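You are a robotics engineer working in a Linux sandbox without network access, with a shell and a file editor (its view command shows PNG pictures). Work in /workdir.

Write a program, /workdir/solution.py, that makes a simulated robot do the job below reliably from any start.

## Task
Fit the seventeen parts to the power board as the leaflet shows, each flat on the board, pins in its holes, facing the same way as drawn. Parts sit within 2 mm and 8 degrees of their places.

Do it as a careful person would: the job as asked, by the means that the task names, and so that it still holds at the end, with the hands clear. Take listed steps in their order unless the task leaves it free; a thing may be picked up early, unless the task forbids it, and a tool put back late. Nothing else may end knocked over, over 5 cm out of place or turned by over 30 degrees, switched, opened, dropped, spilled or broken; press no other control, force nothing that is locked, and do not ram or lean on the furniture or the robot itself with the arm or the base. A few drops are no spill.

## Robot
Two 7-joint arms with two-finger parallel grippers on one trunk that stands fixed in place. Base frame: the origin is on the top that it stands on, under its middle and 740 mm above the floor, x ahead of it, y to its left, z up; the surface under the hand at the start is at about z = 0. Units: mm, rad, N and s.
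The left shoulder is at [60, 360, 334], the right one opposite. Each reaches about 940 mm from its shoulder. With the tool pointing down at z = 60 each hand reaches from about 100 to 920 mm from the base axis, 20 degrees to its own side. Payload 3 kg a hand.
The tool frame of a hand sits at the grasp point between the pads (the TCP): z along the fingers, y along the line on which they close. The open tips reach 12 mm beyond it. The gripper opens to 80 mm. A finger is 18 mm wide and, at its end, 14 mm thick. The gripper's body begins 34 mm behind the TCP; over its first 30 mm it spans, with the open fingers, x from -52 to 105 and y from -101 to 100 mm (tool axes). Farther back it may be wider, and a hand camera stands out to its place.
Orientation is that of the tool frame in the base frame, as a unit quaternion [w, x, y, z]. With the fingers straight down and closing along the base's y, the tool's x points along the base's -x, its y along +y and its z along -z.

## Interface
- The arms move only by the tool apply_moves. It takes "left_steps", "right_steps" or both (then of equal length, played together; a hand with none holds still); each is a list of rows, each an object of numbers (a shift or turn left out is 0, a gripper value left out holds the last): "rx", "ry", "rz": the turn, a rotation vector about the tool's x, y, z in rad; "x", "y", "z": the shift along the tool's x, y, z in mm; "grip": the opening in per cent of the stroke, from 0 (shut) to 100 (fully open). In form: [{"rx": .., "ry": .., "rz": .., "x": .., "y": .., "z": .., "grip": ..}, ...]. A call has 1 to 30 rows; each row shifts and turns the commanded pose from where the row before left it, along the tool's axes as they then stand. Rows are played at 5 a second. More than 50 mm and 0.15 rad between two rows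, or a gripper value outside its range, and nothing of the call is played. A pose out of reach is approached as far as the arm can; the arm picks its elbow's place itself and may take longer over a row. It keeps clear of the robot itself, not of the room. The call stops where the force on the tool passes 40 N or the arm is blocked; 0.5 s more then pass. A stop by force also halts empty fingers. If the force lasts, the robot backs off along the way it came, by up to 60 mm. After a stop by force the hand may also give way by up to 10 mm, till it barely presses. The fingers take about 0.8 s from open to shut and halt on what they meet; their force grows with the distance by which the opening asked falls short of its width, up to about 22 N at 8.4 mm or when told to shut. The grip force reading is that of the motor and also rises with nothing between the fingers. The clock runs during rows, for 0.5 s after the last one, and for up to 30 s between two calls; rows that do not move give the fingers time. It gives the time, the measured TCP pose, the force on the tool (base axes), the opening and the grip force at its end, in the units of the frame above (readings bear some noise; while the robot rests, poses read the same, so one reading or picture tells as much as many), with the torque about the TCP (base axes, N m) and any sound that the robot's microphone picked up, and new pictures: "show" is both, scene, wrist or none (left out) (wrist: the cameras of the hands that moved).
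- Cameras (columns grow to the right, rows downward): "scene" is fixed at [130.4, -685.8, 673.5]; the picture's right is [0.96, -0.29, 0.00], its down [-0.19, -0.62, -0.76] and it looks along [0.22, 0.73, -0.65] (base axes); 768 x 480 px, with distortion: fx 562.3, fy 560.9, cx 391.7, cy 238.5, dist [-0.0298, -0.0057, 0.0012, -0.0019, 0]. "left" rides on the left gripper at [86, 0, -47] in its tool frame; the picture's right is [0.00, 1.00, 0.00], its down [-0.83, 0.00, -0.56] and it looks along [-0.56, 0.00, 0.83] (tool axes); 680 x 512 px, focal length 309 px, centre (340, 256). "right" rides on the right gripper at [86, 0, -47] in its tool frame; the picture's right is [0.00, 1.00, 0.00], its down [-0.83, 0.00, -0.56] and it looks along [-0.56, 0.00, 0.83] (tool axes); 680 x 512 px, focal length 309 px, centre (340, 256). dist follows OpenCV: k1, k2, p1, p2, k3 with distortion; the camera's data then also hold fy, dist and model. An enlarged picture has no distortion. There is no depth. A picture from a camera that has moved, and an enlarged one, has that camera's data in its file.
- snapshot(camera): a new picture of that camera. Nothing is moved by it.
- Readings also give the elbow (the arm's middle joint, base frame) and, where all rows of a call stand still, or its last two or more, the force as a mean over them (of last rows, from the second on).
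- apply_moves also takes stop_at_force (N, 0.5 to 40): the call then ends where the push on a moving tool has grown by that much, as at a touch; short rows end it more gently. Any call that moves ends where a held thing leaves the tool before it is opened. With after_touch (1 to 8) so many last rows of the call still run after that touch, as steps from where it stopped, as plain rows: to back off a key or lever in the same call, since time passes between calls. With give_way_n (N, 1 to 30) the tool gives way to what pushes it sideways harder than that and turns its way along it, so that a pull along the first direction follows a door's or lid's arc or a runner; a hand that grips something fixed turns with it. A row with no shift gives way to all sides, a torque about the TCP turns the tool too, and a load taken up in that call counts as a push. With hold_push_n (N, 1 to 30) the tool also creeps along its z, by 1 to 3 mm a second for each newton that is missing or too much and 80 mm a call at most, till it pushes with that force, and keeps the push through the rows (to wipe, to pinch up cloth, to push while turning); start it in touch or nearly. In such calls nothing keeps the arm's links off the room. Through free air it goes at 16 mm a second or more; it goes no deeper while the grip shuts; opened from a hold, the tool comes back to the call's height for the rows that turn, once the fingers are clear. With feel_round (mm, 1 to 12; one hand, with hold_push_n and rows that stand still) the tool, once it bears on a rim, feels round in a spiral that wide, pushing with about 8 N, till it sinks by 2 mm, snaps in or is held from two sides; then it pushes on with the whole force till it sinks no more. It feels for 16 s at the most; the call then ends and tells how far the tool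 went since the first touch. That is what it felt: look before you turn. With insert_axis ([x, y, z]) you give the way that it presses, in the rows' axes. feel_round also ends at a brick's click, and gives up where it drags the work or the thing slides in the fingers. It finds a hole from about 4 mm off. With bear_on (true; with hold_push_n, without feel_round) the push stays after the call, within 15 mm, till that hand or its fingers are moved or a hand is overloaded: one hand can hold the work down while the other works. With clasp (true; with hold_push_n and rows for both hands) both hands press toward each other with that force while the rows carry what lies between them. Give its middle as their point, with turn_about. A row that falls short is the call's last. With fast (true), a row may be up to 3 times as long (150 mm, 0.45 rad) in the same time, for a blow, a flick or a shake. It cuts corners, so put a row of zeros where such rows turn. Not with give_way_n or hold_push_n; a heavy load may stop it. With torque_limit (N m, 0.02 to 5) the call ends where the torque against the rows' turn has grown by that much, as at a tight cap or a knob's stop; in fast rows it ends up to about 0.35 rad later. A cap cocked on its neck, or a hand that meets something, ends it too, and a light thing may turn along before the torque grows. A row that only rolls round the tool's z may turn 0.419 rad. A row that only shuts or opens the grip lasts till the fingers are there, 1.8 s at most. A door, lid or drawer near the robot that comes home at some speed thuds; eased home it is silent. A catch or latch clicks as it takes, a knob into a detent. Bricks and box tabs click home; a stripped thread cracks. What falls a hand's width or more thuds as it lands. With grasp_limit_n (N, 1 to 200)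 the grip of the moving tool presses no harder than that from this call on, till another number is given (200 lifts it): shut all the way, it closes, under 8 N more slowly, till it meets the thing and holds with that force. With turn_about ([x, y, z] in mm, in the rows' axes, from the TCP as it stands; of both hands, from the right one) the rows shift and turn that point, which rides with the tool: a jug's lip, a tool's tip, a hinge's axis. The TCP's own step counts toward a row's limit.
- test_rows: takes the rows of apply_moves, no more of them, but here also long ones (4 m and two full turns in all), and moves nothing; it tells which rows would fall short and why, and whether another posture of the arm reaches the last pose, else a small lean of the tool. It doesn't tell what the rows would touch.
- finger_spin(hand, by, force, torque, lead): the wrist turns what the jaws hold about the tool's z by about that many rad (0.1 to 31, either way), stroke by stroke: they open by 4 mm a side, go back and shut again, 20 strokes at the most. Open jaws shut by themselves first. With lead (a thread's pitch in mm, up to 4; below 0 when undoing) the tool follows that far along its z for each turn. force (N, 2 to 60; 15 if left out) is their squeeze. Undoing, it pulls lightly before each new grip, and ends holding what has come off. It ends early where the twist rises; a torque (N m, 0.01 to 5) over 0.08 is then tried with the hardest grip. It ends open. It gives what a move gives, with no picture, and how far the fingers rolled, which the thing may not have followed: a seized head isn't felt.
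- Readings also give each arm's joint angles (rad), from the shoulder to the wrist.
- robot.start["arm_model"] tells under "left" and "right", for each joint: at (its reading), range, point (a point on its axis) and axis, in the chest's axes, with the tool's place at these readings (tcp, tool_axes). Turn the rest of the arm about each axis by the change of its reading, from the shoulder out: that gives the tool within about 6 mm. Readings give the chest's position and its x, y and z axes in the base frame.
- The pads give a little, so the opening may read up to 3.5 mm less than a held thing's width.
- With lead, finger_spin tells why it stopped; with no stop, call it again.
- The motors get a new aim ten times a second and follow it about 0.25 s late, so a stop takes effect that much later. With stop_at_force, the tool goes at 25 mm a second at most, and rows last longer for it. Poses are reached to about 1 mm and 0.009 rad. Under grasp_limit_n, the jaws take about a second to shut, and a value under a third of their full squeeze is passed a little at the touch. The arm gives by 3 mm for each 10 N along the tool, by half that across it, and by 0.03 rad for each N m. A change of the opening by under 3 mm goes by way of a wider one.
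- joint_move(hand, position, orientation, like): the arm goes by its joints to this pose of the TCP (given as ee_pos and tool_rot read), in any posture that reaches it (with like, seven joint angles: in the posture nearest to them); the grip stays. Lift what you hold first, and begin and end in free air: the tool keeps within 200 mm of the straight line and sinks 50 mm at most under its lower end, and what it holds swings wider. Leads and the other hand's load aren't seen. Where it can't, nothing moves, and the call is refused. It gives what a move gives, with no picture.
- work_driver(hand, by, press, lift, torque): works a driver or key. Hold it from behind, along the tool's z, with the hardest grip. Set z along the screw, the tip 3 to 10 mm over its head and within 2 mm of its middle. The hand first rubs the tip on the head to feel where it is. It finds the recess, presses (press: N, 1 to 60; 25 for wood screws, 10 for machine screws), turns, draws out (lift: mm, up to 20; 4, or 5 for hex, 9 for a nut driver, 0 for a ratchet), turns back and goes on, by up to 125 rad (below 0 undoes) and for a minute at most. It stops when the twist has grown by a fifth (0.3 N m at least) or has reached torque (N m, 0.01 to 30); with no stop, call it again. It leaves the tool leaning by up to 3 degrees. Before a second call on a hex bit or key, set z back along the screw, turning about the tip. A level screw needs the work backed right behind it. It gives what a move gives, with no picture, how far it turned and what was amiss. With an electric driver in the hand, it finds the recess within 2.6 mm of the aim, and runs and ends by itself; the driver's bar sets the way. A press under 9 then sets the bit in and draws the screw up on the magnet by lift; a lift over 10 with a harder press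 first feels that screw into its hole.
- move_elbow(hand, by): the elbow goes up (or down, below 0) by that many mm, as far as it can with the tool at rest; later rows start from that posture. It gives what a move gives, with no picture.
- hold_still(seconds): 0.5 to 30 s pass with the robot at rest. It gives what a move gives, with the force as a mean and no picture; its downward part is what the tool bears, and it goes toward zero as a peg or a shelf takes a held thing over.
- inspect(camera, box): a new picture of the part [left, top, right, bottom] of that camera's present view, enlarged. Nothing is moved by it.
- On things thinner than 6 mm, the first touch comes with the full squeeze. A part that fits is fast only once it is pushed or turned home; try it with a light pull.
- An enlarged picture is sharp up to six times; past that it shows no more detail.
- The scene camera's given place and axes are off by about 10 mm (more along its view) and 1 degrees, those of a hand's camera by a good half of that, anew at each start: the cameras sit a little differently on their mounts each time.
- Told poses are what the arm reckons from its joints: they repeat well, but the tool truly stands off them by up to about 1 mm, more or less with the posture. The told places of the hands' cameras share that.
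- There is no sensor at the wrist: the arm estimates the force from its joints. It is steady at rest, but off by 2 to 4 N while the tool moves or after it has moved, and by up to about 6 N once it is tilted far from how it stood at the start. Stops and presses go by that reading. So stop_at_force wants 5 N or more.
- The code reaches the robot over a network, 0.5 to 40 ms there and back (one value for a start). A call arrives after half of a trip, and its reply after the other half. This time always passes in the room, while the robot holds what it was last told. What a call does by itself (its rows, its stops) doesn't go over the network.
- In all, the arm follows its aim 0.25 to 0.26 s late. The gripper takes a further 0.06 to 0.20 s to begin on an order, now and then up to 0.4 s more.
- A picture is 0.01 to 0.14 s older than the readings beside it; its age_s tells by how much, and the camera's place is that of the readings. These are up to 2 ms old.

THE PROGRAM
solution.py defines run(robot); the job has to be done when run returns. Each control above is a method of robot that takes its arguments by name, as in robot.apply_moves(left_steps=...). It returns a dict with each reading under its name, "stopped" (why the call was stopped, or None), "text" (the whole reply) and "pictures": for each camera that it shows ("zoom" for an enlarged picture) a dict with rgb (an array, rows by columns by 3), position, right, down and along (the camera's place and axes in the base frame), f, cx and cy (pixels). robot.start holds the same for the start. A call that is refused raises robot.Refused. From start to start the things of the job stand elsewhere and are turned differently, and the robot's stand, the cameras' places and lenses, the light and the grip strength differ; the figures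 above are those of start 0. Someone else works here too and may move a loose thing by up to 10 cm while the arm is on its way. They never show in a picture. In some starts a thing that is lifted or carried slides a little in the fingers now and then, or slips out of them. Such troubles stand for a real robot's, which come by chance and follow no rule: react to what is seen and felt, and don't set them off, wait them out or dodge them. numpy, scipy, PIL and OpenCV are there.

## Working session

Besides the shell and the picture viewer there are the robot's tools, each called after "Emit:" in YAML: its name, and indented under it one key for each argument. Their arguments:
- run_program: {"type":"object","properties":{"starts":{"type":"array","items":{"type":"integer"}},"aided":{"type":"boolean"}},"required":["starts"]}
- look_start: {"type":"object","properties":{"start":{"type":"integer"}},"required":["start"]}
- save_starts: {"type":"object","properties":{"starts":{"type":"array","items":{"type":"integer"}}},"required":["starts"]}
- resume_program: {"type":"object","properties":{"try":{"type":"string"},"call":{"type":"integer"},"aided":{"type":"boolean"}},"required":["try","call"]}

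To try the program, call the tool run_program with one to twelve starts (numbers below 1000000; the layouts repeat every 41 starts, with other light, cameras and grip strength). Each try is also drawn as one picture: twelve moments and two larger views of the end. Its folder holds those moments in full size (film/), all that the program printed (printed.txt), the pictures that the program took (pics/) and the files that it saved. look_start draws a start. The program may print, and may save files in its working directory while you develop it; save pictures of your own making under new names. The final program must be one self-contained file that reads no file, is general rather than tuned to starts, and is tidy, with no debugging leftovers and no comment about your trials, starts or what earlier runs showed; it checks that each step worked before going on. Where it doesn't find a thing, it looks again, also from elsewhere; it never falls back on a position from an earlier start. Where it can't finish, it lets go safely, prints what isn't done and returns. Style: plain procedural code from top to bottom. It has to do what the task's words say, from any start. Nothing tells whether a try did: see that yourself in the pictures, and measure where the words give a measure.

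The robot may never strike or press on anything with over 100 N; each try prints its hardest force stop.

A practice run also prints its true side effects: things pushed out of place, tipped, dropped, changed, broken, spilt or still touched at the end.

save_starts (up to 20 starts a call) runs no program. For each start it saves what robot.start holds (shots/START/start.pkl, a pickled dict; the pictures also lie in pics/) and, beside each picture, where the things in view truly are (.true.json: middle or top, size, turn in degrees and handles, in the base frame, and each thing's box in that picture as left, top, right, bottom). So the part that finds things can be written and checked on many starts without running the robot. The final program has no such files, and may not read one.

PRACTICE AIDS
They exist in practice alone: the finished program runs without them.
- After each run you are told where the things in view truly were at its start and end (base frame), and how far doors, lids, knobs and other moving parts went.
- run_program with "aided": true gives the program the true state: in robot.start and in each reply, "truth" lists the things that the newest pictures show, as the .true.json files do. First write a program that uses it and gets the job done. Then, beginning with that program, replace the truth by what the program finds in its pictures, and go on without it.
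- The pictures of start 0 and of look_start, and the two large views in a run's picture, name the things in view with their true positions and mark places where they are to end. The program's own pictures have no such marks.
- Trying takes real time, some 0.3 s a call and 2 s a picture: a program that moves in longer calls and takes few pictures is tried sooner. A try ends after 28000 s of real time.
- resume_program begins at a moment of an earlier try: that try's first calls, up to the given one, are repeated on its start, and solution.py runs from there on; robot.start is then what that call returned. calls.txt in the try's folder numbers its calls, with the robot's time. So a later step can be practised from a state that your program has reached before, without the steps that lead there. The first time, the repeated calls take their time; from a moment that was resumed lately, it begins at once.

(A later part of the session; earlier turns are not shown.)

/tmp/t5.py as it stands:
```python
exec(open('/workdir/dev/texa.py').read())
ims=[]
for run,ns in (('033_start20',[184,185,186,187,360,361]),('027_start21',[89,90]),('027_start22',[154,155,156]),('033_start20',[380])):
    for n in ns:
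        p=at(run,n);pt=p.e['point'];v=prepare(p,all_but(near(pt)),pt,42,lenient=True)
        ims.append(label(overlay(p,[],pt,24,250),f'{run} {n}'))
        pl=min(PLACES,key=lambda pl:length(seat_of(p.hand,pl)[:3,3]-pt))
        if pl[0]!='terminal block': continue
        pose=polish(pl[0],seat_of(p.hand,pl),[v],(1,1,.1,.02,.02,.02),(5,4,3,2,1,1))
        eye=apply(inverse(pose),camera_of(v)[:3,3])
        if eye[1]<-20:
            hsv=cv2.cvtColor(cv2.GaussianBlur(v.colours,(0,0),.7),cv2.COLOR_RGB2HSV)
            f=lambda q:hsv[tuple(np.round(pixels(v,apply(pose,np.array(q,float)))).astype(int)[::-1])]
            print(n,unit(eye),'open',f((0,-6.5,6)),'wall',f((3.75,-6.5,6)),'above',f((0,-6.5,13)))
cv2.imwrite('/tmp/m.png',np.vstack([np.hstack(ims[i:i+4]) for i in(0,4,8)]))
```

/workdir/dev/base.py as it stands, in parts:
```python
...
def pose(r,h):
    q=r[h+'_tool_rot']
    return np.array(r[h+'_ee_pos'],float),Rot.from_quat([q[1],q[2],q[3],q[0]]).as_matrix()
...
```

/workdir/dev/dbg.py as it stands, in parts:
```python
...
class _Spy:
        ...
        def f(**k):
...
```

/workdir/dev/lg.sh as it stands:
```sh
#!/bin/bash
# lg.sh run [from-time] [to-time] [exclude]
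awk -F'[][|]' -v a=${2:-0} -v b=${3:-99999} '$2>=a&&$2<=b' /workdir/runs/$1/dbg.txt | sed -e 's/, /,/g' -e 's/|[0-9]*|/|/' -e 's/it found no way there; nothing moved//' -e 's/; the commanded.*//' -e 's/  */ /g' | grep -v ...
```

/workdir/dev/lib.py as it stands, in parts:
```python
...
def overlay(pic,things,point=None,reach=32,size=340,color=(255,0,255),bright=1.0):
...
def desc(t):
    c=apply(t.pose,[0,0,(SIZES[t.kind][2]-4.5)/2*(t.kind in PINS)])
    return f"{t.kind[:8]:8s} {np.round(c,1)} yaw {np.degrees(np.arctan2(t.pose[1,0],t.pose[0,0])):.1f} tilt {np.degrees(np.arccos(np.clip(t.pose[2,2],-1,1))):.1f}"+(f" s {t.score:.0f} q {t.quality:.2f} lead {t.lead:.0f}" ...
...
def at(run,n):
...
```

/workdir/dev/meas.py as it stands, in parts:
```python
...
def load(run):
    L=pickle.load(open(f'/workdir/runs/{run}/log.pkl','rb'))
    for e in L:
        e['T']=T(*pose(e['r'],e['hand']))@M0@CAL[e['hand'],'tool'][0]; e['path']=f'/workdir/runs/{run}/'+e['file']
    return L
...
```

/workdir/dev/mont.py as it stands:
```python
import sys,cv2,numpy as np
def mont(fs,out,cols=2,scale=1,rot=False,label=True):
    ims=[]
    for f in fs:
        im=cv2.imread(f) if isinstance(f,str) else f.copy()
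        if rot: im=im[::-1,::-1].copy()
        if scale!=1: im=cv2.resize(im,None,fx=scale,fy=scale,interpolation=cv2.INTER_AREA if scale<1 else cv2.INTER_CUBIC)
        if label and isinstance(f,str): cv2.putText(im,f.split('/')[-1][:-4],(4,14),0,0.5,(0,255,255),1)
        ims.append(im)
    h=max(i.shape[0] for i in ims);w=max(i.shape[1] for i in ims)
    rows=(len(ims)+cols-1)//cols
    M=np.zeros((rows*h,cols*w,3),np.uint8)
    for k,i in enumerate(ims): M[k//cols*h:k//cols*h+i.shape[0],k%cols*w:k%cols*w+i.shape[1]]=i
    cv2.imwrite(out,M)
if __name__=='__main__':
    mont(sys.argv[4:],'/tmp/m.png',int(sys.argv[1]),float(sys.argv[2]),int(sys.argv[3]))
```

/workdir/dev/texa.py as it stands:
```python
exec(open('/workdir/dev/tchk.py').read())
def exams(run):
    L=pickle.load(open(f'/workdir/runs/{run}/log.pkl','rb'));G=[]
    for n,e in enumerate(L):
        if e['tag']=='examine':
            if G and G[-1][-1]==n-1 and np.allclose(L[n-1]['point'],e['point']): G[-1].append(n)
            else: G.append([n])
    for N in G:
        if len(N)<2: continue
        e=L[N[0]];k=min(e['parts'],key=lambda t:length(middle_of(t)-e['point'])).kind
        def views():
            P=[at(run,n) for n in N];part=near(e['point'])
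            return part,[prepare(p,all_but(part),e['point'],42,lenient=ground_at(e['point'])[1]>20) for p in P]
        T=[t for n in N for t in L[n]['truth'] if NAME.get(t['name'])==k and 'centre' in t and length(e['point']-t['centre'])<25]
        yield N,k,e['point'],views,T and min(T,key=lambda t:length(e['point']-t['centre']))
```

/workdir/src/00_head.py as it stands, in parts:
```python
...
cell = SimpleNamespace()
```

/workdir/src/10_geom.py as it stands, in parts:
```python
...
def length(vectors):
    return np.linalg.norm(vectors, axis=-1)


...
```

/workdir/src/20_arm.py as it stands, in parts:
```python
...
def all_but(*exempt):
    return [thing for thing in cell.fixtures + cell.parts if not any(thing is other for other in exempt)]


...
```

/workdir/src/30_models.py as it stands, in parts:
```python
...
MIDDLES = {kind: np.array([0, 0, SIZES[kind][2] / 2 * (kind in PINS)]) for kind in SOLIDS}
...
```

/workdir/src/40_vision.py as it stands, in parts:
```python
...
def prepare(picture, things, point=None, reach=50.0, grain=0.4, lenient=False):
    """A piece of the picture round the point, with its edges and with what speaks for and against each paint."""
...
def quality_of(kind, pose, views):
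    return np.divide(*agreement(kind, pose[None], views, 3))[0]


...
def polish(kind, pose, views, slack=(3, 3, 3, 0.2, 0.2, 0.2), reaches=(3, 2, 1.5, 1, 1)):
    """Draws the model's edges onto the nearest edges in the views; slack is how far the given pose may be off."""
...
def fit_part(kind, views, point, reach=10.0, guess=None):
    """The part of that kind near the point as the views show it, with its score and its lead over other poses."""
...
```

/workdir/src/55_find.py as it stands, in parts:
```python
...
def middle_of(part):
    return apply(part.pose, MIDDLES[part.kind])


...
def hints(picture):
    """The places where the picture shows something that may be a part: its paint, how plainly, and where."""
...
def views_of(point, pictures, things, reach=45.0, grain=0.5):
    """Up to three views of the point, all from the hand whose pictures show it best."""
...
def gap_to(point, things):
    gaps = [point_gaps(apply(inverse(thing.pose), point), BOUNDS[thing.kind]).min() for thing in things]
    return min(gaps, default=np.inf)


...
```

```bash
cd /workdir; dev/lg.sh 036_start414 637 664 'holes_seen' 150; awk '$1>=488 && $1<=505' runs/036_start414/stops.txt | cut -c1-200; echo; dev/lg.sh 036_start414 2133 2260 'measure_hold|fit_holes|holes_seen|is_seated True' 150; echo; dev/lg.sh 036_start412 1180 2190 'fit_holes|holes_seen|is_seated True|find_skew|press_home' 230
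```

```text
[637|108] examine True l termin[255,145,25]t91y179 q0.78 l73 moved [1.0,1.0] ERR[0.2,-0.2,-0.4]t1y-0
[644|109] touch_down [-0.7 0.2 16.1] F[1.1,-0.1,1.2] stop
[645|109] touch_down [-0. -0.5 15.1] F[1.3,0.6,3.5] stop
[664|112] look_again [255. 145. 25.] 17 new ['termin[254,145,24]t90y179']
[664|112] pick_up False #488 PAD c16.6 w23/23 t49,-0>-32 l9 q[0.79] w36.8
[664|112] -- move 509 termin[359,185,7]t89y-72
494 644 touch_down stopped in row 3 (left hand): the force on the tool changed by as much as was asked; the commanded pose now lies on the row's line, as far along as the tool got [1.1, -0.1, 1.2] [0.
495 645 touch_down stopped in row 2 (left hand): the force on the tool changed by as much as was asked; the commanded pose now lies on the row's line, as far along as the tool got [1.3, 0.6, 3.5] [1.3

[2133|370] examine True l termin[163,-26,32]t0y89 q0.73 l14 moved [1.0,179.0] ERR[-0.0,-0.5,0.0]t0y0
[2133|370] fill ==== False ('terminal block',-54,-52)
[2143|373] check_board 5
[2143|373] -- move 1569 termin[163,-26,32]t0y89
[2153|375] examine True l termin[163,-26,33]t2y89 q0.66 l19 moved [0.0,2.0] ERR[0.2,-0.5,0.5]t2y-0
[2166|376] STOPPED 1585 apply_moves stopped in row 2 (left hand): the held thing left the tool
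[2168|377] find_skew [ 18. -0. -23.] [3.4,0.5,9.6,16.9,-2.3,-23.8]
[2176|379] look_again [168. -17. 9.] 17 new ['termin[163,-26,33]t1y92']
[2176|379] pick_up False #1576 BOARD c10.0 w13/23 t34,0>34 l-0 q[0.78] w0.0
[2176|379] -- move 1594 termin[163,-26,33]t1y92
[2192|383] examine True l termin[163,-26,32]t1y91 q0.74 l10 moved [0.0,2.0] ERR[-0.1,0.2,0.2]t1y0
[2203|384] STOPPED 1615 apply_moves stopped in row 2 (left hand): the held thing left the tool
[2205|385] find_skew [-17. 1. -23.] [-8.3,-0.9,-5.6,-16.5,3.8,-25.1]
[2214|387] look_again [168. -17. 9.] 17 new ['termin[163,-26,33]t1y90']
[2214|387] pick_up False #1606 BOARD c12.6 w13/22 t-34,-0>-34 l0 q[0.6] w0.0
[2214|387] -- move 1624 termin[163,-26,33]t1y90
[2231|391] examine True l termin[163,-26,32]t1y90 q0.75 l7 moved [0.0,1.0] ERR[-0.1,-0.4,0.2]t1y-0
[2242|392] STOPPED 1645 apply_moves stopped in row 2 (left hand): the held thing left the tool
[2245|393] find_skew [ 16. 1. -24.] [5.8,0.6,5.5,16.0,-0.2,-20.4]
[2252|395] look_again [168. -17. 9.] 17 new ['termin[163,-26,33]t1y93']
[2252|395] pick_up False #1636 BOARD c13.0 w13/22 t34,-0>34 l-0 q[0.83] w0.0
[2252|395] -- move 1654 termin[163,-26,33]t1y93

[1187|231] check_board 15
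[1187|231] -- move 963 heat s[194,237,7]t89y-46
[1203|233] examine True l heat s[194,238,7]t90y-47 q0.61 l23 moved [0.0,1.0] ERR[-0.7,0.1,0.1]t0y-1
[1222|234] pick_up True #973 lay2 c25.6 w42/42 t-11,-0>-11 q[0.59] w37.0
[1222|235] measure_hold [] [-0.2,-0.0,0.2,0.1,-0.0,-0.0] ERR[-0.5,-0.1,0.2]t0y-0
[1222|235] plan_end lay2 c14.1 w38/38 t-11,-0>-11
[1222|235] low_way NONE
[1224|235] REFUSED 989 joint_move left [1.4,0.07,-0.73,2.64,-2.54,-0.36,-0.9] [1.11,0.41,-0.02,2.24,0.0,0.69,-3.17] [290.0,-85.0,73.0]
[1224|235] REFUSED 990 joint_move left [1.4,0.07,-0.73,2.64,-2.54,-0.36,-0.9] [1.25,0.24,-0.37,2.44,-1.27,0.16,-2.03] [357.0,-62.0,131.0]
[1233|235] touch_down [-0.3 -0.1 4.5] F[1.0,-1.1,1.7] stop
[1235|235] set_down True heat s[290,-85,25]t90y-65
[1235|235] -- move 998 heat s[290,-85,25]t90y-65
[1244|238] examine True l heat s[289,-85,25]t90y-64 q0.58 l22 moved [1.0,1.0] ERR[-0.1,0.3,0.0]t-0y-0
[1258|239] pick_up True #1007 BOARD c6.1 w35/35 t60,1>-30 l0 q[0.7] w34.4
[1258|240] measure_hold [] [-0.0,-0.1,0.2,-0.1,-0.3,0.0] ERR[-0.5,0.5,-0.5]t-1y-0
[1258|240] plan_end BOARD c2.6 w35/35 t60,1>-30 l0
[1258|240] low_way NONE
[1258|240] STOPPED 1019 joint_move stopped (left hand): the held thing left the tool
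[1261|240] insert FAILED
[1361|264] survey 17 missing [] weak [('heat s[80,283,19]t93y-30',0.22)]
[1361|264] look_again [365. 61. 19.] 17 new ['heat s[435,354,7]t89y16','heat s[80,283,19]t93y-30']
[1361|264] -- move 1096 heat s[80,283,19]t93y-30
[1414|268] look_again [ 80. 283. 19.] 16 new []
[1414|268] examine False r heat s[80,283,19]t93y-30 q-0.09 l-27 moved [0.0,0.0] ERR[-355.1,-76.0,12.5]t3y-46
[1414|268] -- move 1112 heat s[435,354,7]t89y16
[1433|271] examine True l heat s[435,354,7]t90y16 q0.58 l20 moved [1.0,1.0] ERR[0.4,-0.4,-0.1]t0y-0
[1448|272] pick_up True #1123 lay2 c15.7 w35/35 t7,0>8 q[0.54] w34.2
[1448|273] measure_hold [] [-0.4,0.0,0.3,-0.0,0.5,0.1] ERR[-0.7,0.9,-0.7]t-0y-0
[1448|273] plan_end lay2 c14.1 w35/35 t7,0>7
[1459|273] set_down True heat s[375,342,25]t90y-0
[1459|273] -- move 1143 heat s[375,342,25]t90y-0
[1469|276] examine True l heat s[374,341,25]t90y-0 q0.57 l14 moved [1.0,0.0] ERR[-0.6,-0.6,-0.1]t0y-0
[1483|277] pick_up True #1153 BOARD c9.1 w35/35 t49,0>-32 l9 q[0.67] w34.2
[1483|278] measure_hold [] [-3.3,-0.0,2.9,0.0,-0.2,-0.0] ERR[-0.4,-0.5,-0.9]t1y-0
[1483|278] plan_end BOARD c6.7 w35/35 t49,0>-32 l9
[1492|280] measure_hold [] [-0.1,0.1,0.2,-0.1,-0.5,0.1] ERR[-0.7,-1.0,-0.2]t-0y0
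[1496|280] touch_down [ 0. -0.4 1.2] F[-1.4,-2.2,3.2] stop
[1496|281] measure_hold [] [-0.2,-0.0,0.0,-0.0,-0.1,0.0] ERR[-0.9,-0.4,-0.2]t-0y-0
[1504|282] fill ==== True ('heat sink',-88,48)
[1576|304] survey 17 missing [] weak [('heat s[398,389,38]t69y123',0.22)]
[1576|304] -- move 1253 heat s[398,389,38]t69y123
[1625|310] look_again [398. 389. 38.] 16 new []
[1625|310] examine False l heat s[398,389,38]t69y123 q0.07 l2 moved [0.0,0.0] ERR[35.0,178.6,-3.5]t69y-147
[1711|332] survey 17 missing [] weak [('heat s[403,323,33]t86y94',0.27)]
[1711|332] -- move 1342 heat s[403,323,33]t86y94
[1760|338] look_again [403. 323. 33.] 16 new []
[1760|338] examine False l heat s[403,323,33]t86y94 q0.03 l0 moved [0.0,0.0] ERR[39.6,117.3,-8.3]t86y-176
[1760|338] fill ==== False ('heat sink',-34,48)
[1782|341] check_board 16
[1791|344] check_board 16
[1872|366] survey 17 missing [] weak [('heat s[392,364,35]t86y-37',0.25)]
[1872|366] -- move 1450 heat s[392,364,35]t86y-37
[1923|372] look_again [392. 364. 35.] 17 new ['heat s[403,402,25]t58y-89']
[1923|372] examine False l heat s[392,364,35]t86y-37 q0.26 l1 moved [0.0,0.0] ERR[29.4,154.0,-6.2]t86y53
[1923|372] -- move 1469 heat s[403,402,25]t58y-89
[1954|378] look_again [403. 402. 25.] 16 new []
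[1954|378] examine False l heat s[403,402,25]t58y-89 q0.00 l2 moved [0.0,0.0] ERR[40.0,192.3,-16.9]t58y1
[2047|400] survey 17 missing [] weak [('heat s[279,-24,23]t122y-3',0.19)]
[2047|400] -- move 1557 heat s[279,-24,23]t122y-3
[2106|405] examine True r heat s[280,-24,23]t123y-3 q0.30 l4 moved [1.0,1.0] ERR[-0.2,-0.4,0.4]t-0y180
[2120|406] pick_up True #1576 lay2 c15.2 w35/35 t5,2>38 q[0.6] w34.4
[2120|407] measure_hold [] [-0.4,0.0,0.7,-0.0,-0.5,0.0] ERR[0.0,0.3,-0.2]t1y180
[2120|407] plan_end lay2 c14.1 w35/35 t5,2>38
[2127|407] touch_down [-0.1 -0.9 2.7] F[-1.3,-1.9,-0.1] stop
[2129|407] set_down True heat s[363,-171,25]t90y-5
[2129|407] -- move 1594 heat s[363,-171,25]t90y-5
[2149|412] examine True r heat s[363,-173,25]t90y175 q0.52 l17 moved [1.0,180.0] ERR[-0.9,-0.4,0.1]t0y-1
[2164|413] pick_up True #1609 BOARD c6.7 w35/35 t60,0>-30 l0 q[0.65] w34.4
[2164|414] measure_hold [] [-0.3,-0.1,0.2,-0.0,0.1,0.0] ERR[-0.5,-0.6,-1.2]t0y-1
[2164|414] plan_end BOARD c3.2 w35/35 t60,0>-30 l0
[2177|416] measure_hold [] [0.1,0.1,0.0,0.1,0.8,-0.1] ERR[1.1,-0.3,-0.3]t1y-0
[2182|416] touch_down [1.3 0. 1.5] F[-1.3,-0.9,1.2] stop
[2182|417] measure_hold [] [-0.3,-0.0,-0.0,0.0,-0.1,-0.0] ERR[1.6,-0.3,0.2]t-1y1
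[2187|418] fill ==== True ('heat sink',-34,48)
```

```bash
cd /workdir; dev/lg.sh 036_start414 2040 2133 'fit_holes|holes_seen|is_seated True' 150; cat dev/t5.py | head -30; cat > /tmp/t7.py <<'E'
exec(open('/workdir/dev/lib.py').read())
run='036_start412';L=pickle.load(open(f'runs/{run}/log.pkl','rb'));ims=[]
for lo,hi in((282,304),(310,332)):
    P=[at(run,n) for n in range(lo,hi) if L[n]['tag']=='survey'];cell.parts=[t for t in cell.parts if abs(t.pose[2,3]-24)<2 and t.pose[2,2]>.99]
    print(len(P),len(cell.parts),[f.pose[:2,3].round() for f in cell.fixtures],[(t['centre'],t['yaw']) for t in L[hi-3]['truth']+L[lo+3]['truth'] if 'pad' in t['name']])
    H=[h for p in P for h in hints(p) if h[0]=='metal']
    print([(round(float(h[1]),1),h[2][:2].round().tolist()) for h in sorted(H,key=lambda h:-h[1])])
    for pt in((280,-24,23),(400,350,33)):
        pt=np.array(pt,float);V=views_of(pt,P,all_but(None));f=fit_part('heat sink',V,pt);print(desc(f))
        for v in V[:2]: ims.append(overlay(v,[f],pt,45,300))
cv2.imwrite('/tmp/m.png',np.vstack([np.hstack(ims[i:i+4]) for i in(0,4)]))
E
python3 /tmp/t7.py
```

```text
[2046|356] pick_up True #1480 lay2 c243.9 w13/18 t56,-0>-34 q[0.89] w12.2
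[2046|357] measure_hold [] [0.5,0.3,0.5,-0.0,-0.3,0.0] ERR[-0.2,0.2,-0.6]t0y2
[2046|357] plan_end lay2 c238.5 w13/13 t57,-0>-33
[2059|357] touch_down [-0.2 0. 0.1] F[-1.3,1.0,1.5] stop
[2062|357] set_down True termin[225,133,29]t90y131
[2062|357] -- move 1503 termin[225,133,29]t90y131
[2070|358] find_pad l 200 [-6.5,9.2,0.0,-0.0,0.0,7.3]
[2075|360] examine True l termin[226,133,30]t89y146 q0.69 l22 moved [1.0,179.0] ERR[-0.1,-0.6,-0.5]t-1y-43
[2088|361] pick_up True #1513 BOARD c11.1 w13/13 t44,-1>-39 l6 q[0.79] w12.2
[2088|362] measure_hold [] [0.2,-0.1,0.4,-0.0,0.1,-0.1] ERR[0.3,-0.4,0.2]t-1y147
[2088|362] plan_end BOARD c7.1 w13/13 t44,-1>-39 l6
[2101|364] measure_hold [] [-0.1,0.0,0.1,0.0,0.0,-0.0] ERR[-0.1,0.0,-0.7]t-1y179
[2106|364] touch_down [ 0.2 -0.2 1.6] F[-0.4,2.7,7.4] 
[2106|365] measure_hold [] [0.0,0.0,0.0,0.0,0.0,-0.0] ERR[-0.1,0.5,-0.6]t-0y179
[2111|365] press_home [ 0.1 -4.1 0.9] F[-1.1,1.9,3.0] w12.2
[2114|366] is_seated False termin 0.21 ERR[-0.2,0.0,-0.1]t0y-179
[2133|370] examine True l termin[163,-26,32]t0y89 q0.73 l14 moved [1.0,179.0] ERR[-0.0,-0.5,0.0]t0y0
[2133|370] fill ==== False ('terminal block',-54,-52)
exec(open('/workdir/dev/lib.py').read())
from multiprocessing import Pool
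def one(s):
    P=loadrun(RUNS[s]);T=[p for p in P if p.tag=='tile'];tr=[];cell.refuted=[]
    for p in P:
        if isinstance(p.tag,dict) and p.tag not in tr: tr.append(p.tag)
    t0=time.time();[fit_pad_holes(p,T) for p in cell.fixtures[1:3]];map_ground();spot_parts(T,0.06);msg=[]
    for t in tr:
        fs=[f for f in cell.parts if f.kind==NAME[t['name']] and length(middle_of(f)-t['centre'])<15]
        if not fs: msg.append(('MISS',t['name'],t['centre']));continue
        d,ti,y=errs(fs[0],t)
        if length(d)>3 or abs(ti)>8 or abs(y)>8: msg.append((t['name'],d.round().tolist(),round(ti),round(y),round(float(fs[0].quality),2),round(fs[0].lead)))
    w=min(cell.parts,key=lambda f:f.quality)
    print(s,len(cell.parts),round(time.time()-t0),w.kind,round(w.quality,2),msg,flush=True)
    pickle.dump((cell.fixtures,cell.parts),open(f'/tmp/parts{s}.pkl','wb'))
Pool(2).map(one,range(12),1)
20 16 [array([315., 120.]), array([314., 382.]), array([ 326., -128.]), array([489., 138.])] []
[(1.8, [296.0, -31.0]), (1.7, [82.0, 275.0]), (1.7, [269.0, -29.0]), (1.6, [284.0, 213.0]), (1.6, [377.0, 175.0]), (1.6, [352.0, 10.0]), (1.5, [79.0, 445.0]), (1.5, [76.0, -273.0]), (1.5, [355.0, 11.0]), (1.4, [332.0, 83.0]), (1.4, [277.0, -27.0]), (1.3, [75.0, 450.0]), (1.2, [286.0, 472.0]), (1.2, [409.0, -196.0]), (1.2, [407.0, -210.0]), (1.2, [290.0, 57.0]), (1.2, [379.0, 201.0]), (1.1, [259.0, 82.0]), (1.1, [410.0, -201.0]), (1.1, [382.0, 90.0]), (1.1, [269.0, 44.0]), (1.1, [365.0, 472.0]), (1.1, [298.0, 479.0]), (1.1, [384.0, 471.0]), (1.1, [270.0, -6.0]), (1.1, [376.0, 72.0]), (1.1, [416.0, -120.0]), (1.1, [262.0, 239.0]), (1.0, [359.0, 481.0]), (1.0, [267.0, 8.0]), (1.0, [360.0, -0.0]), (1.0, [303.0, 2.0]), (1.0, [349.0, -222.0]), (1.0, [303.0, 471.0]), (1.0, [267.0, -35.0]), (1.0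, [411.0, -174.0]), (1.0, [232.0, 170.0]), (1.0, [402.0, -17.0]), (1.0, [326.0, -35.0]), (1.0, [135.0, -365.0]), (0.9, [384.0, 158.0]), (0.9, [248.0, -40.0]), (0.9, [383.0, 239.0]), (0.9, [417.0, -110.0]), (0.9, [262.0, -208.0]), (0.9, [137.0, 366.0]), (0.9, [291.0, -30.0]), (0.9, [403.0, 441.0]), (0.9, [248.0, 193.0]), (0.9, [378.0, 242.0]), (0.9, [408.0, -205.0]), (0.9, [329.0, -218.0]), (0.9, [324.0, -216.0]), (0.9, [290.0, -37.0]), (0.9, [253.0, 267.0]), (0.9, [233.0, 307.0]), (0.9, [134.0, -349.0]), (0.9, [403.0, 390.0]), (0.9, [289.0, 471.0]), (0.9, [241.0, -174.0]), (0.9, [246.0, 469.0]), (0.8, [132.0, -370.0]), (0.8, [136.0, 368.0]), (0.8, [397.0, 399.0]), (0.8, [134.0, 364.0]), (0.8, [240.0, -189.0]), (0.8, [419.0, -60.0]), (0.8, [234.0, 121.0]), (0.8, [473.0, 324.0]), (0.8, [244.0, -136.0]), (0.8, [250.0, 290.0]), (0.8, [245.0, -124.0]), (0.8, [481.0, 55.0]), (0.8, [377.0, 228.0]), (0.8, [397.0, 387.0]), (0.8, [386.0, 477.0]), (0.8, [380.0, 246.0]), (0.8, [487.0, 39.0]), (0.8, [121.0, 439.0]), (0.8, [522.0, -78.0]), (0.8, [132.0, -301.0]), (0.8, [235.0, 404.0]), (0.8, [306.0, -35.0]), (0.8, [307.0, -212.0]), (0.8, [357.0, -217.0]), (0.8, [264.0, -28.0]), (0.8, [396.0, 436.0]), (0.8, [241.0, -197.0]), (0.8, [232.0, 174.0]), (0.8, [246.0, 160.0]), (0.8, [324.0, -216.0]), (0.8, [136.0, 338.0]), (0.8, [495.0, -50.0]), (0.8, [490.0, 14.0]), (0.8, [397.0, 439.0]), (0.8, [320.0, -35.0]), (0.8, [324.0, 240.0]), (0.8, [122.0, 443.0]), (0.7, [86.0, -4.0]), (0.7, [400.0, 319.0]), (0.7, [248.0, -91.0]), (0.7, [404.0, 44.0]), (0.7, [303.0, -33.0]), (0.7, [233.0, 442.0]), (0.7, [248.0, -91.0]), (0.7, [331.0, -2.0]), (0.7, [396.0, 388.0]), (0.7, [109.0, 282.0]), (0.7, [310.0, 43.0]), (0.7, [229.0, 404.0]), (0.7, [473.0, 329.0]), (0.7, [328.0, -214.0]), (0.7, [313.0, 292.0]),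 (0.7, [389.0, 267.0]), (0.7, [238.0, -189.0]), (0.7, [478.0, 255.0]), (0.7, [229.0, 428.0]), (0.7, [229.0, 366.0]), (0.7, [389.0, 297.0]), (0.6, [476.0, 277.0]), (0.6, [248.0, 249.0]), (0.6, [481.0, 215.0]), (0.6, [287.0, 469.0]), (0.6, [401.0, 263.0])]
heat sin [278.7 -25.6  22.2] yaw 177.3 tilt 56.5 s 79 q 0.14 lead 15
heat sin [392.  361.4  45.2] yaw -69.0 tilt 124.7 s 87 q 0.18 lead 7
20 16 [array([315., 120.]), array([315., 382.]), array([ 326., -128.]), array([489., 138.])] []
[(1.9, [81.0, 278.0]), (1.7, [296.0, -31.0]), (1.6, [281.0, 224.0]), (1.6, [354.0, 16.0]), (1.6, [270.0, -30.0]), (1.5, [500.0, 358.0]), (1.5, [347.0, 137.0]), (1.5, [379.0, 15.0]), (1.5, [337.0, 191.0]), (1.4, [84.0, -277.0]), (1.4, [275.0, -27.0]), (1.4, [87.0, 444.0]), (1.4, [298.0, 71.0]), (1.3, [340.0, 231.0]), (1.3, [376.0, 175.0]), (1.3, [303.0, -30.0]), (1.2, [269.0, 44.0]), (1.2, [85.0, 273.0]), (1.2, [365.0, 474.0]), (1.2, [253.0, 472.0]), (1.1, [295.0, -32.0]), (1.1, [339.0, 200.0]), (1.1, [269.0, 10.0]), (1.1, [316.0, 474.0]), (1.1, [298.0, 230.0]), (1.1, [267.0, 482.0]), (1.1, [257.0, 83.0]), (1.1, [505.0, 376.0]), (1.1, [410.0, -196.0]), (1.1, [344.0, 472.0]), (1.1, [299.0, 20.0]), (1.1, [303.0, 6.0]), (1.1, [299.0, 34.0]), (1.1, [294.0, 473.0]), (1.0, [305.0, 238.0]), (1.0, [376.0, 471.0]), (1.0, [345.0, -220.0]), (1.0, [409.0, -196.0]), (1.0, [337.0, 474.0]), (1.0, [303.0, 480.0]), (1.0, [418.0, -72.0]), (1.0, [232.0, 162.0]), (1.0, [411.0, -183.0]), (1.0, [413.0, -151.0]), (1.0, [304.0, 472.0]), (1.0, [410.0, -178.0]), (1.0, [234.0, 387.0]), (1.0, [414.0, -121.0]), (1.0, [413.0, -155.0]), (1.0, [383.0, 252.0]), (1.0, [326.0, -35.0]), (1.0, [403.0, -213.0]), (0.9, [252.0, 236.0]), (0.9, [369.0, -2.0]), (0.9, [239.0, -187.0]), (0.9, [138.0, 339.0]), (0.9, [270.0, -6.0]), (0.9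, [361.0, 240.0]), (0.9, [132.0, -338.0]), (0.9, [401.0, -14.0]), (0.9, [233.0, 396.0]), (0.9, [321.0, -216.0]), (0.9, [416.0, -102.0]), (0.9, [133.0, -365.0]), (0.9, [379.0, 243.0]), (0.9, [405.0, 408.0]), (0.9, [102.0, 280.0]), (0.8, [246.0, 191.0]), (0.8, [136.0, -350.0]), (0.8, [241.0, -172.0]), (0.8, [403.0, 46.0]), (0.8, [240.0, -199.0]), (0.8, [317.0, -216.0]), (0.8, [132.0, 339.0]), (0.8, [264.0, -209.0]), (0.8, [246.0, 294.0]), (0.8, [355.0, -216.0]), (0.8, [260.0, 471.0]), (0.8, [232.0, 441.0]), (0.8, [386.0, 95.0]), (0.8, [124.0, 441.0]), (0.8, [234.0, 307.0]), (0.8, [245.0, -123.0]), (0.8, [242.0, -155.0]), (0.8, [300.0, -212.0]), (0.8, [254.0, 268.0]), (0.8, [292.0, -31.0]), (0.8, [488.0, 10.0]), (0.8, [250.0, 291.0]), (0.8, [233.0, 384.0]), (0.8, [485.0, 57.0]), (0.8, [84.0, 12.0]), (0.8, [232.0, 176.0]), (0.8, [134.0, -287.0]), (0.7, [400.0, 391.0]), (0.7, [243.0, -154.0]), (0.7, [293.0, 202.0]), (0.7, [233.0, 444.0]), (0.7, [296.0, -211.0]), (0.7, [390.0, 268.0]), (0.7, [331.0, -214.0]), (0.7, [416.0, -57.0]), (0.7, [245.0, -121.0]), (0.7, [229.0, 422.0]), (0.7, [351.0, 240.0]), (0.7, [404.0, 411.0]), (0.7, [127.0, 440.0]), (0.7, [317.0, -216.0]), (0.7, [240.0, -189.0]), (0.7, [399.0, 385.0]), (0.7, [228.0, 379.0]), (0.7, [136.0, 383.0]), (0.7, [374.0, -43.0]), (0.7, [227.0, 238.0]), (0.7, [497.0, 360.0]), (0.7, [247.0, -78.0]), (0.7, [245.0, 256.0]), (0.6, [128.0, 433.0]), (0.6, [473.0, 286.0]), (0.6, [398.0, 315.0]), (0.6, [403.0, 430.0]), (0.6, [386.0, 468.0]), (0.6, [398.0, 451.0]), (0.6, [291.0, -29.0]), (0.6, [410.0, -54.0]), (0.6, [470.0, 321.0]), (0.6, [485.0, 50.0]), (0.6, [400.0, 118.0]), (0.6, [131.0, -280.0]), (0.6, [480.0, 201.0]), (0.6, [391.0, 296.0]), (0.6, [229.0, 333.0])]
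heat sin [278.7 -25.7  21.6] yaw 177.0 tilt 57.4 s 80 q 0.15 lead 6
heat sin [402.7 352.   28.5] yaw -92.3 tilt 97.8 s 129 q 0.35 lead 1
```

View /tmp/m.png

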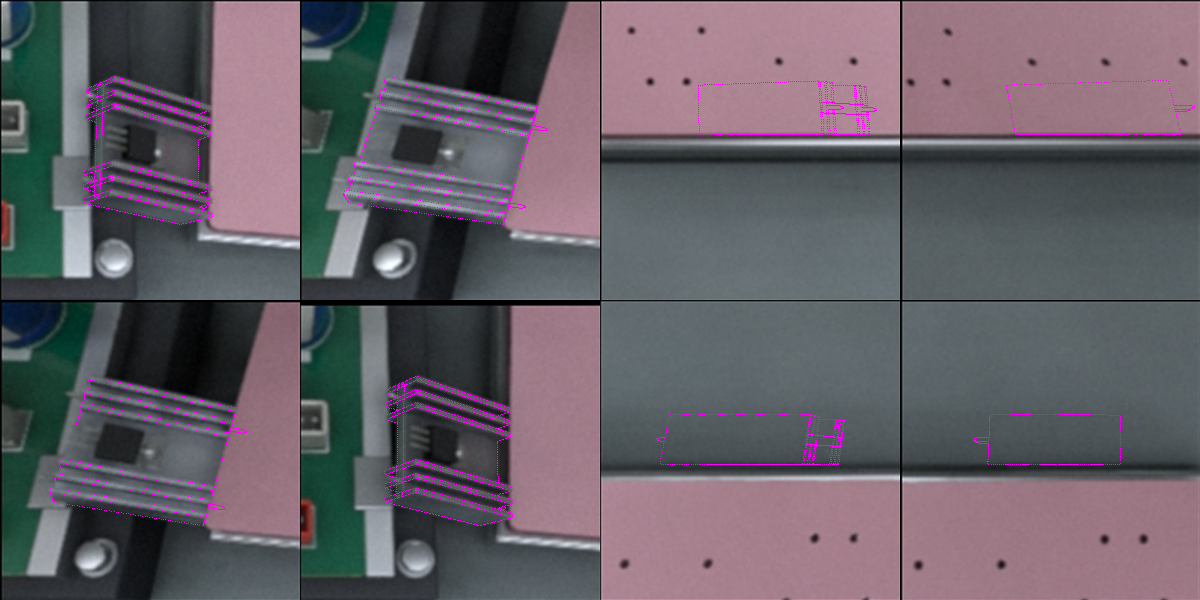

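```bash
cd /workdir; cat > /tmp/t8.py <<'E'
exec(open('/workdir/dev/lib.py').read())
from multiprocessing import Pool
def cross(f,V):
    m=cell.models['heat sink'];cell.models['x']=SimpleNamespace(**vars(m)|dict(edges=m.edges[np.abs(m.edges[:,5])<.5]));MIDDLES['x']=MIDDLES['heat sink']
    return np.mean([quality_of('x',polish(f.kind,f.pose,[v],(0.1,0.1,0.1,1e-3,1e-3,1e-3),(3,2,1)),[v]) for v in V]),quality_of('x',f.pose,V)
def one(a):
    run,lo=a;L=pickle.load(open(f'runs/{run}/log.pkl','rb'));N=[n for n in range(lo,lo+40) if L[n]['tag']=='survey'][:20]
    P=[at(run,n) for n in N];at(run,N[-1]+1)
    cell.parts=[t for t in cell.parts if t.kind!='heat sink' or abs(t.pose[2,3]-24)<2 and t.pose[2,2]>.99]
    T=[t['centre'] for n in range(lo,N[-1]) for t in L[n]['truth'] if t['name']=='heat sink' and t['centre'][2]<39] if not lo else [(280,-24,23)]
    H=sorted([h for p in P for h in hints(p) if h[0]=='metal'],key=lambda h:-h[1]);R=[];tr=[]
    for _,pl,pt in H:
        if any(length(pt-q)<12 for q in tr) or gap_to(pt,cell.parts)<5: continue
        tr.append(pt)
        if len(tr)>(45 if lo else 6) and min(length(pt-t) for t in T)>20: continue
        V=views_of(pt,P,all_but(None))
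        if not V: continue
        f=fit_part('heat sink',V,pt);W=[prepare(p,all_but(None),pt,45,.5,True) for p in P if any(p.tool is v.tool for v in V)]
        R.append((run,lo,min(length(middle_of(f)-t) for t in T),middle_of(f),pl,f.quality,*cross(f,V),quality_of(f.kind,f.pose,W),*cross(f,W)))
    return R
A=[('036_start412',n) for n in(282,310,344,378)]+[(r,0) for r in sorted(os.listdir('runs')) if r[:3] in('033','034','036')]
pickle.dump(sum(Pool(2).map(one,A,1),[]),open('/tmp/sink.pkl','wb'))
E
time python3 /tmp/t8.py; cat > /tmp/t9.py <<'E'
import pickle,numpy as np
np.set_printoptions(suppress=True,precision=2,linewidth=170)
R=pickle.load(open('/tmp/sink.pkl','rb'))
A=np.array([r[4:] for r in R if r[2]<5]);B=np.array([r[4:] for r in R if r[2]>30]);print(len(A),len(B))
print('plain q crossP cross qL crossPL crossL');print(np.percentile(A,[0,2,10,50],0));print(np.percentile(B,[50,90,98,100],0))
for r in R:
    if r[1] and r[2]<12: print(r[1],round(r[2]),np.array(r[4:]))
for r in sorted([r for r in R if r[2]>30],key=lambda r:-r[7])[:6]: print(r[0],r[1],r[3].round(),np.array(r[4:]))
E
python3 /tmp/t9.py
```

```text
116 206
plain q crossP cross qL crossPL crossL
[[ 0.77  0.04 -0.03 -0.04  0.1  -0.05 -0.07]
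 [ 0.89  0.12 -0.01 -0.03  0.27  0.05 -0.05]
 [ 1.35  0.18  0.03 -0.01  0.34  0.08  0.04]
 [ 2.23  0.5   0.3   0.25  0.51  0.29  0.25]]
[[ 1.09 -0.04 -0.3  -0.32  0.07 -0.26 -0.28]
 [ 1.67  0.1  -0.05 -0.05  0.18 -0.03 -0.04]
 [ 1.81  0.22  0.07  0.07  0.39  0.12  0.09]
 [ 2.03  0.44  0.19  0.2   0.5   0.23  0.26]]
282 1 [ 1.65  0.14 -0.01 -0.01  0.32  0.05  0.04]
282 2 [ 1.06  0.11  0.03 -0.02  0.27  0.08  0.02]
282 1 [ 1.    0.11 -0.   -0.02  0.33  0.09  0.07]
282 1 [ 0.88  0.14 -0.   -0.01  0.31  0.06  0.04]
310 1 [1.71 0.23 0.06 0.07 0.4  0.18 0.2 ]
310 1 [ 1.57  0.16  0.04 -0.02  0.35  0.1   0.05]
310 4 [ 0.92  0.04 -0.03 -0.03  0.1  -0.04 -0.04]
344 1 [1.57 0.19 0.05 0.04 0.38 0.11 0.1 ]
344 1 [1.17 0.17 0.03 0.02 0.37 0.08 0.07]
344 1 [0.98 0.16 0.05 0.04 0.35 0.1  0.09]
378 2 [ 1.67  0.14 -0.01 -0.02  0.3   0.07  0.04]
378 1 [ 1.67  0.19 -0.01 -0.02  0.37  0.06  0.03]
378 1 [ 1.    0.16  0.01 -0.    0.32  0.06  0.04]
378 1 [ 0.81  0.18 -0.02 -0.03  0.35  0.04  0.03]
378 2 [ 0.77  0.16 -0.   -0.02  0.33  0.07  0.03]
034_start28 0 [ 472. -240.   20.] [1.68 0.04 0.19 0.2  0.1  0.2  0.21]
036_start412 282 [ 88. 281.  24.] [1.69 0.1  0.17 0.17 0.39 0.13 0.12]
036_start412 310 [ 87. 439.  20.] [1.4  0.1  0.08 0.08 0.5  0.07 0.07]
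036_start411 0 [  81. -284.   19.] [1.66 0.11 0.09 0.08 0.1  0.08 0.07]
034_start30 0 [ 260. -287.   18.] [ 1.81 -0.11  0.08  0.07 -0.11  0.03  0.03]
036_start412 344 [  84. -283.   21.] [1.37 0.09 0.06 0.06 0.31 0.06 0.06]
real	5m19.798s
user	10m10.726s
sys	0m7.374s
```

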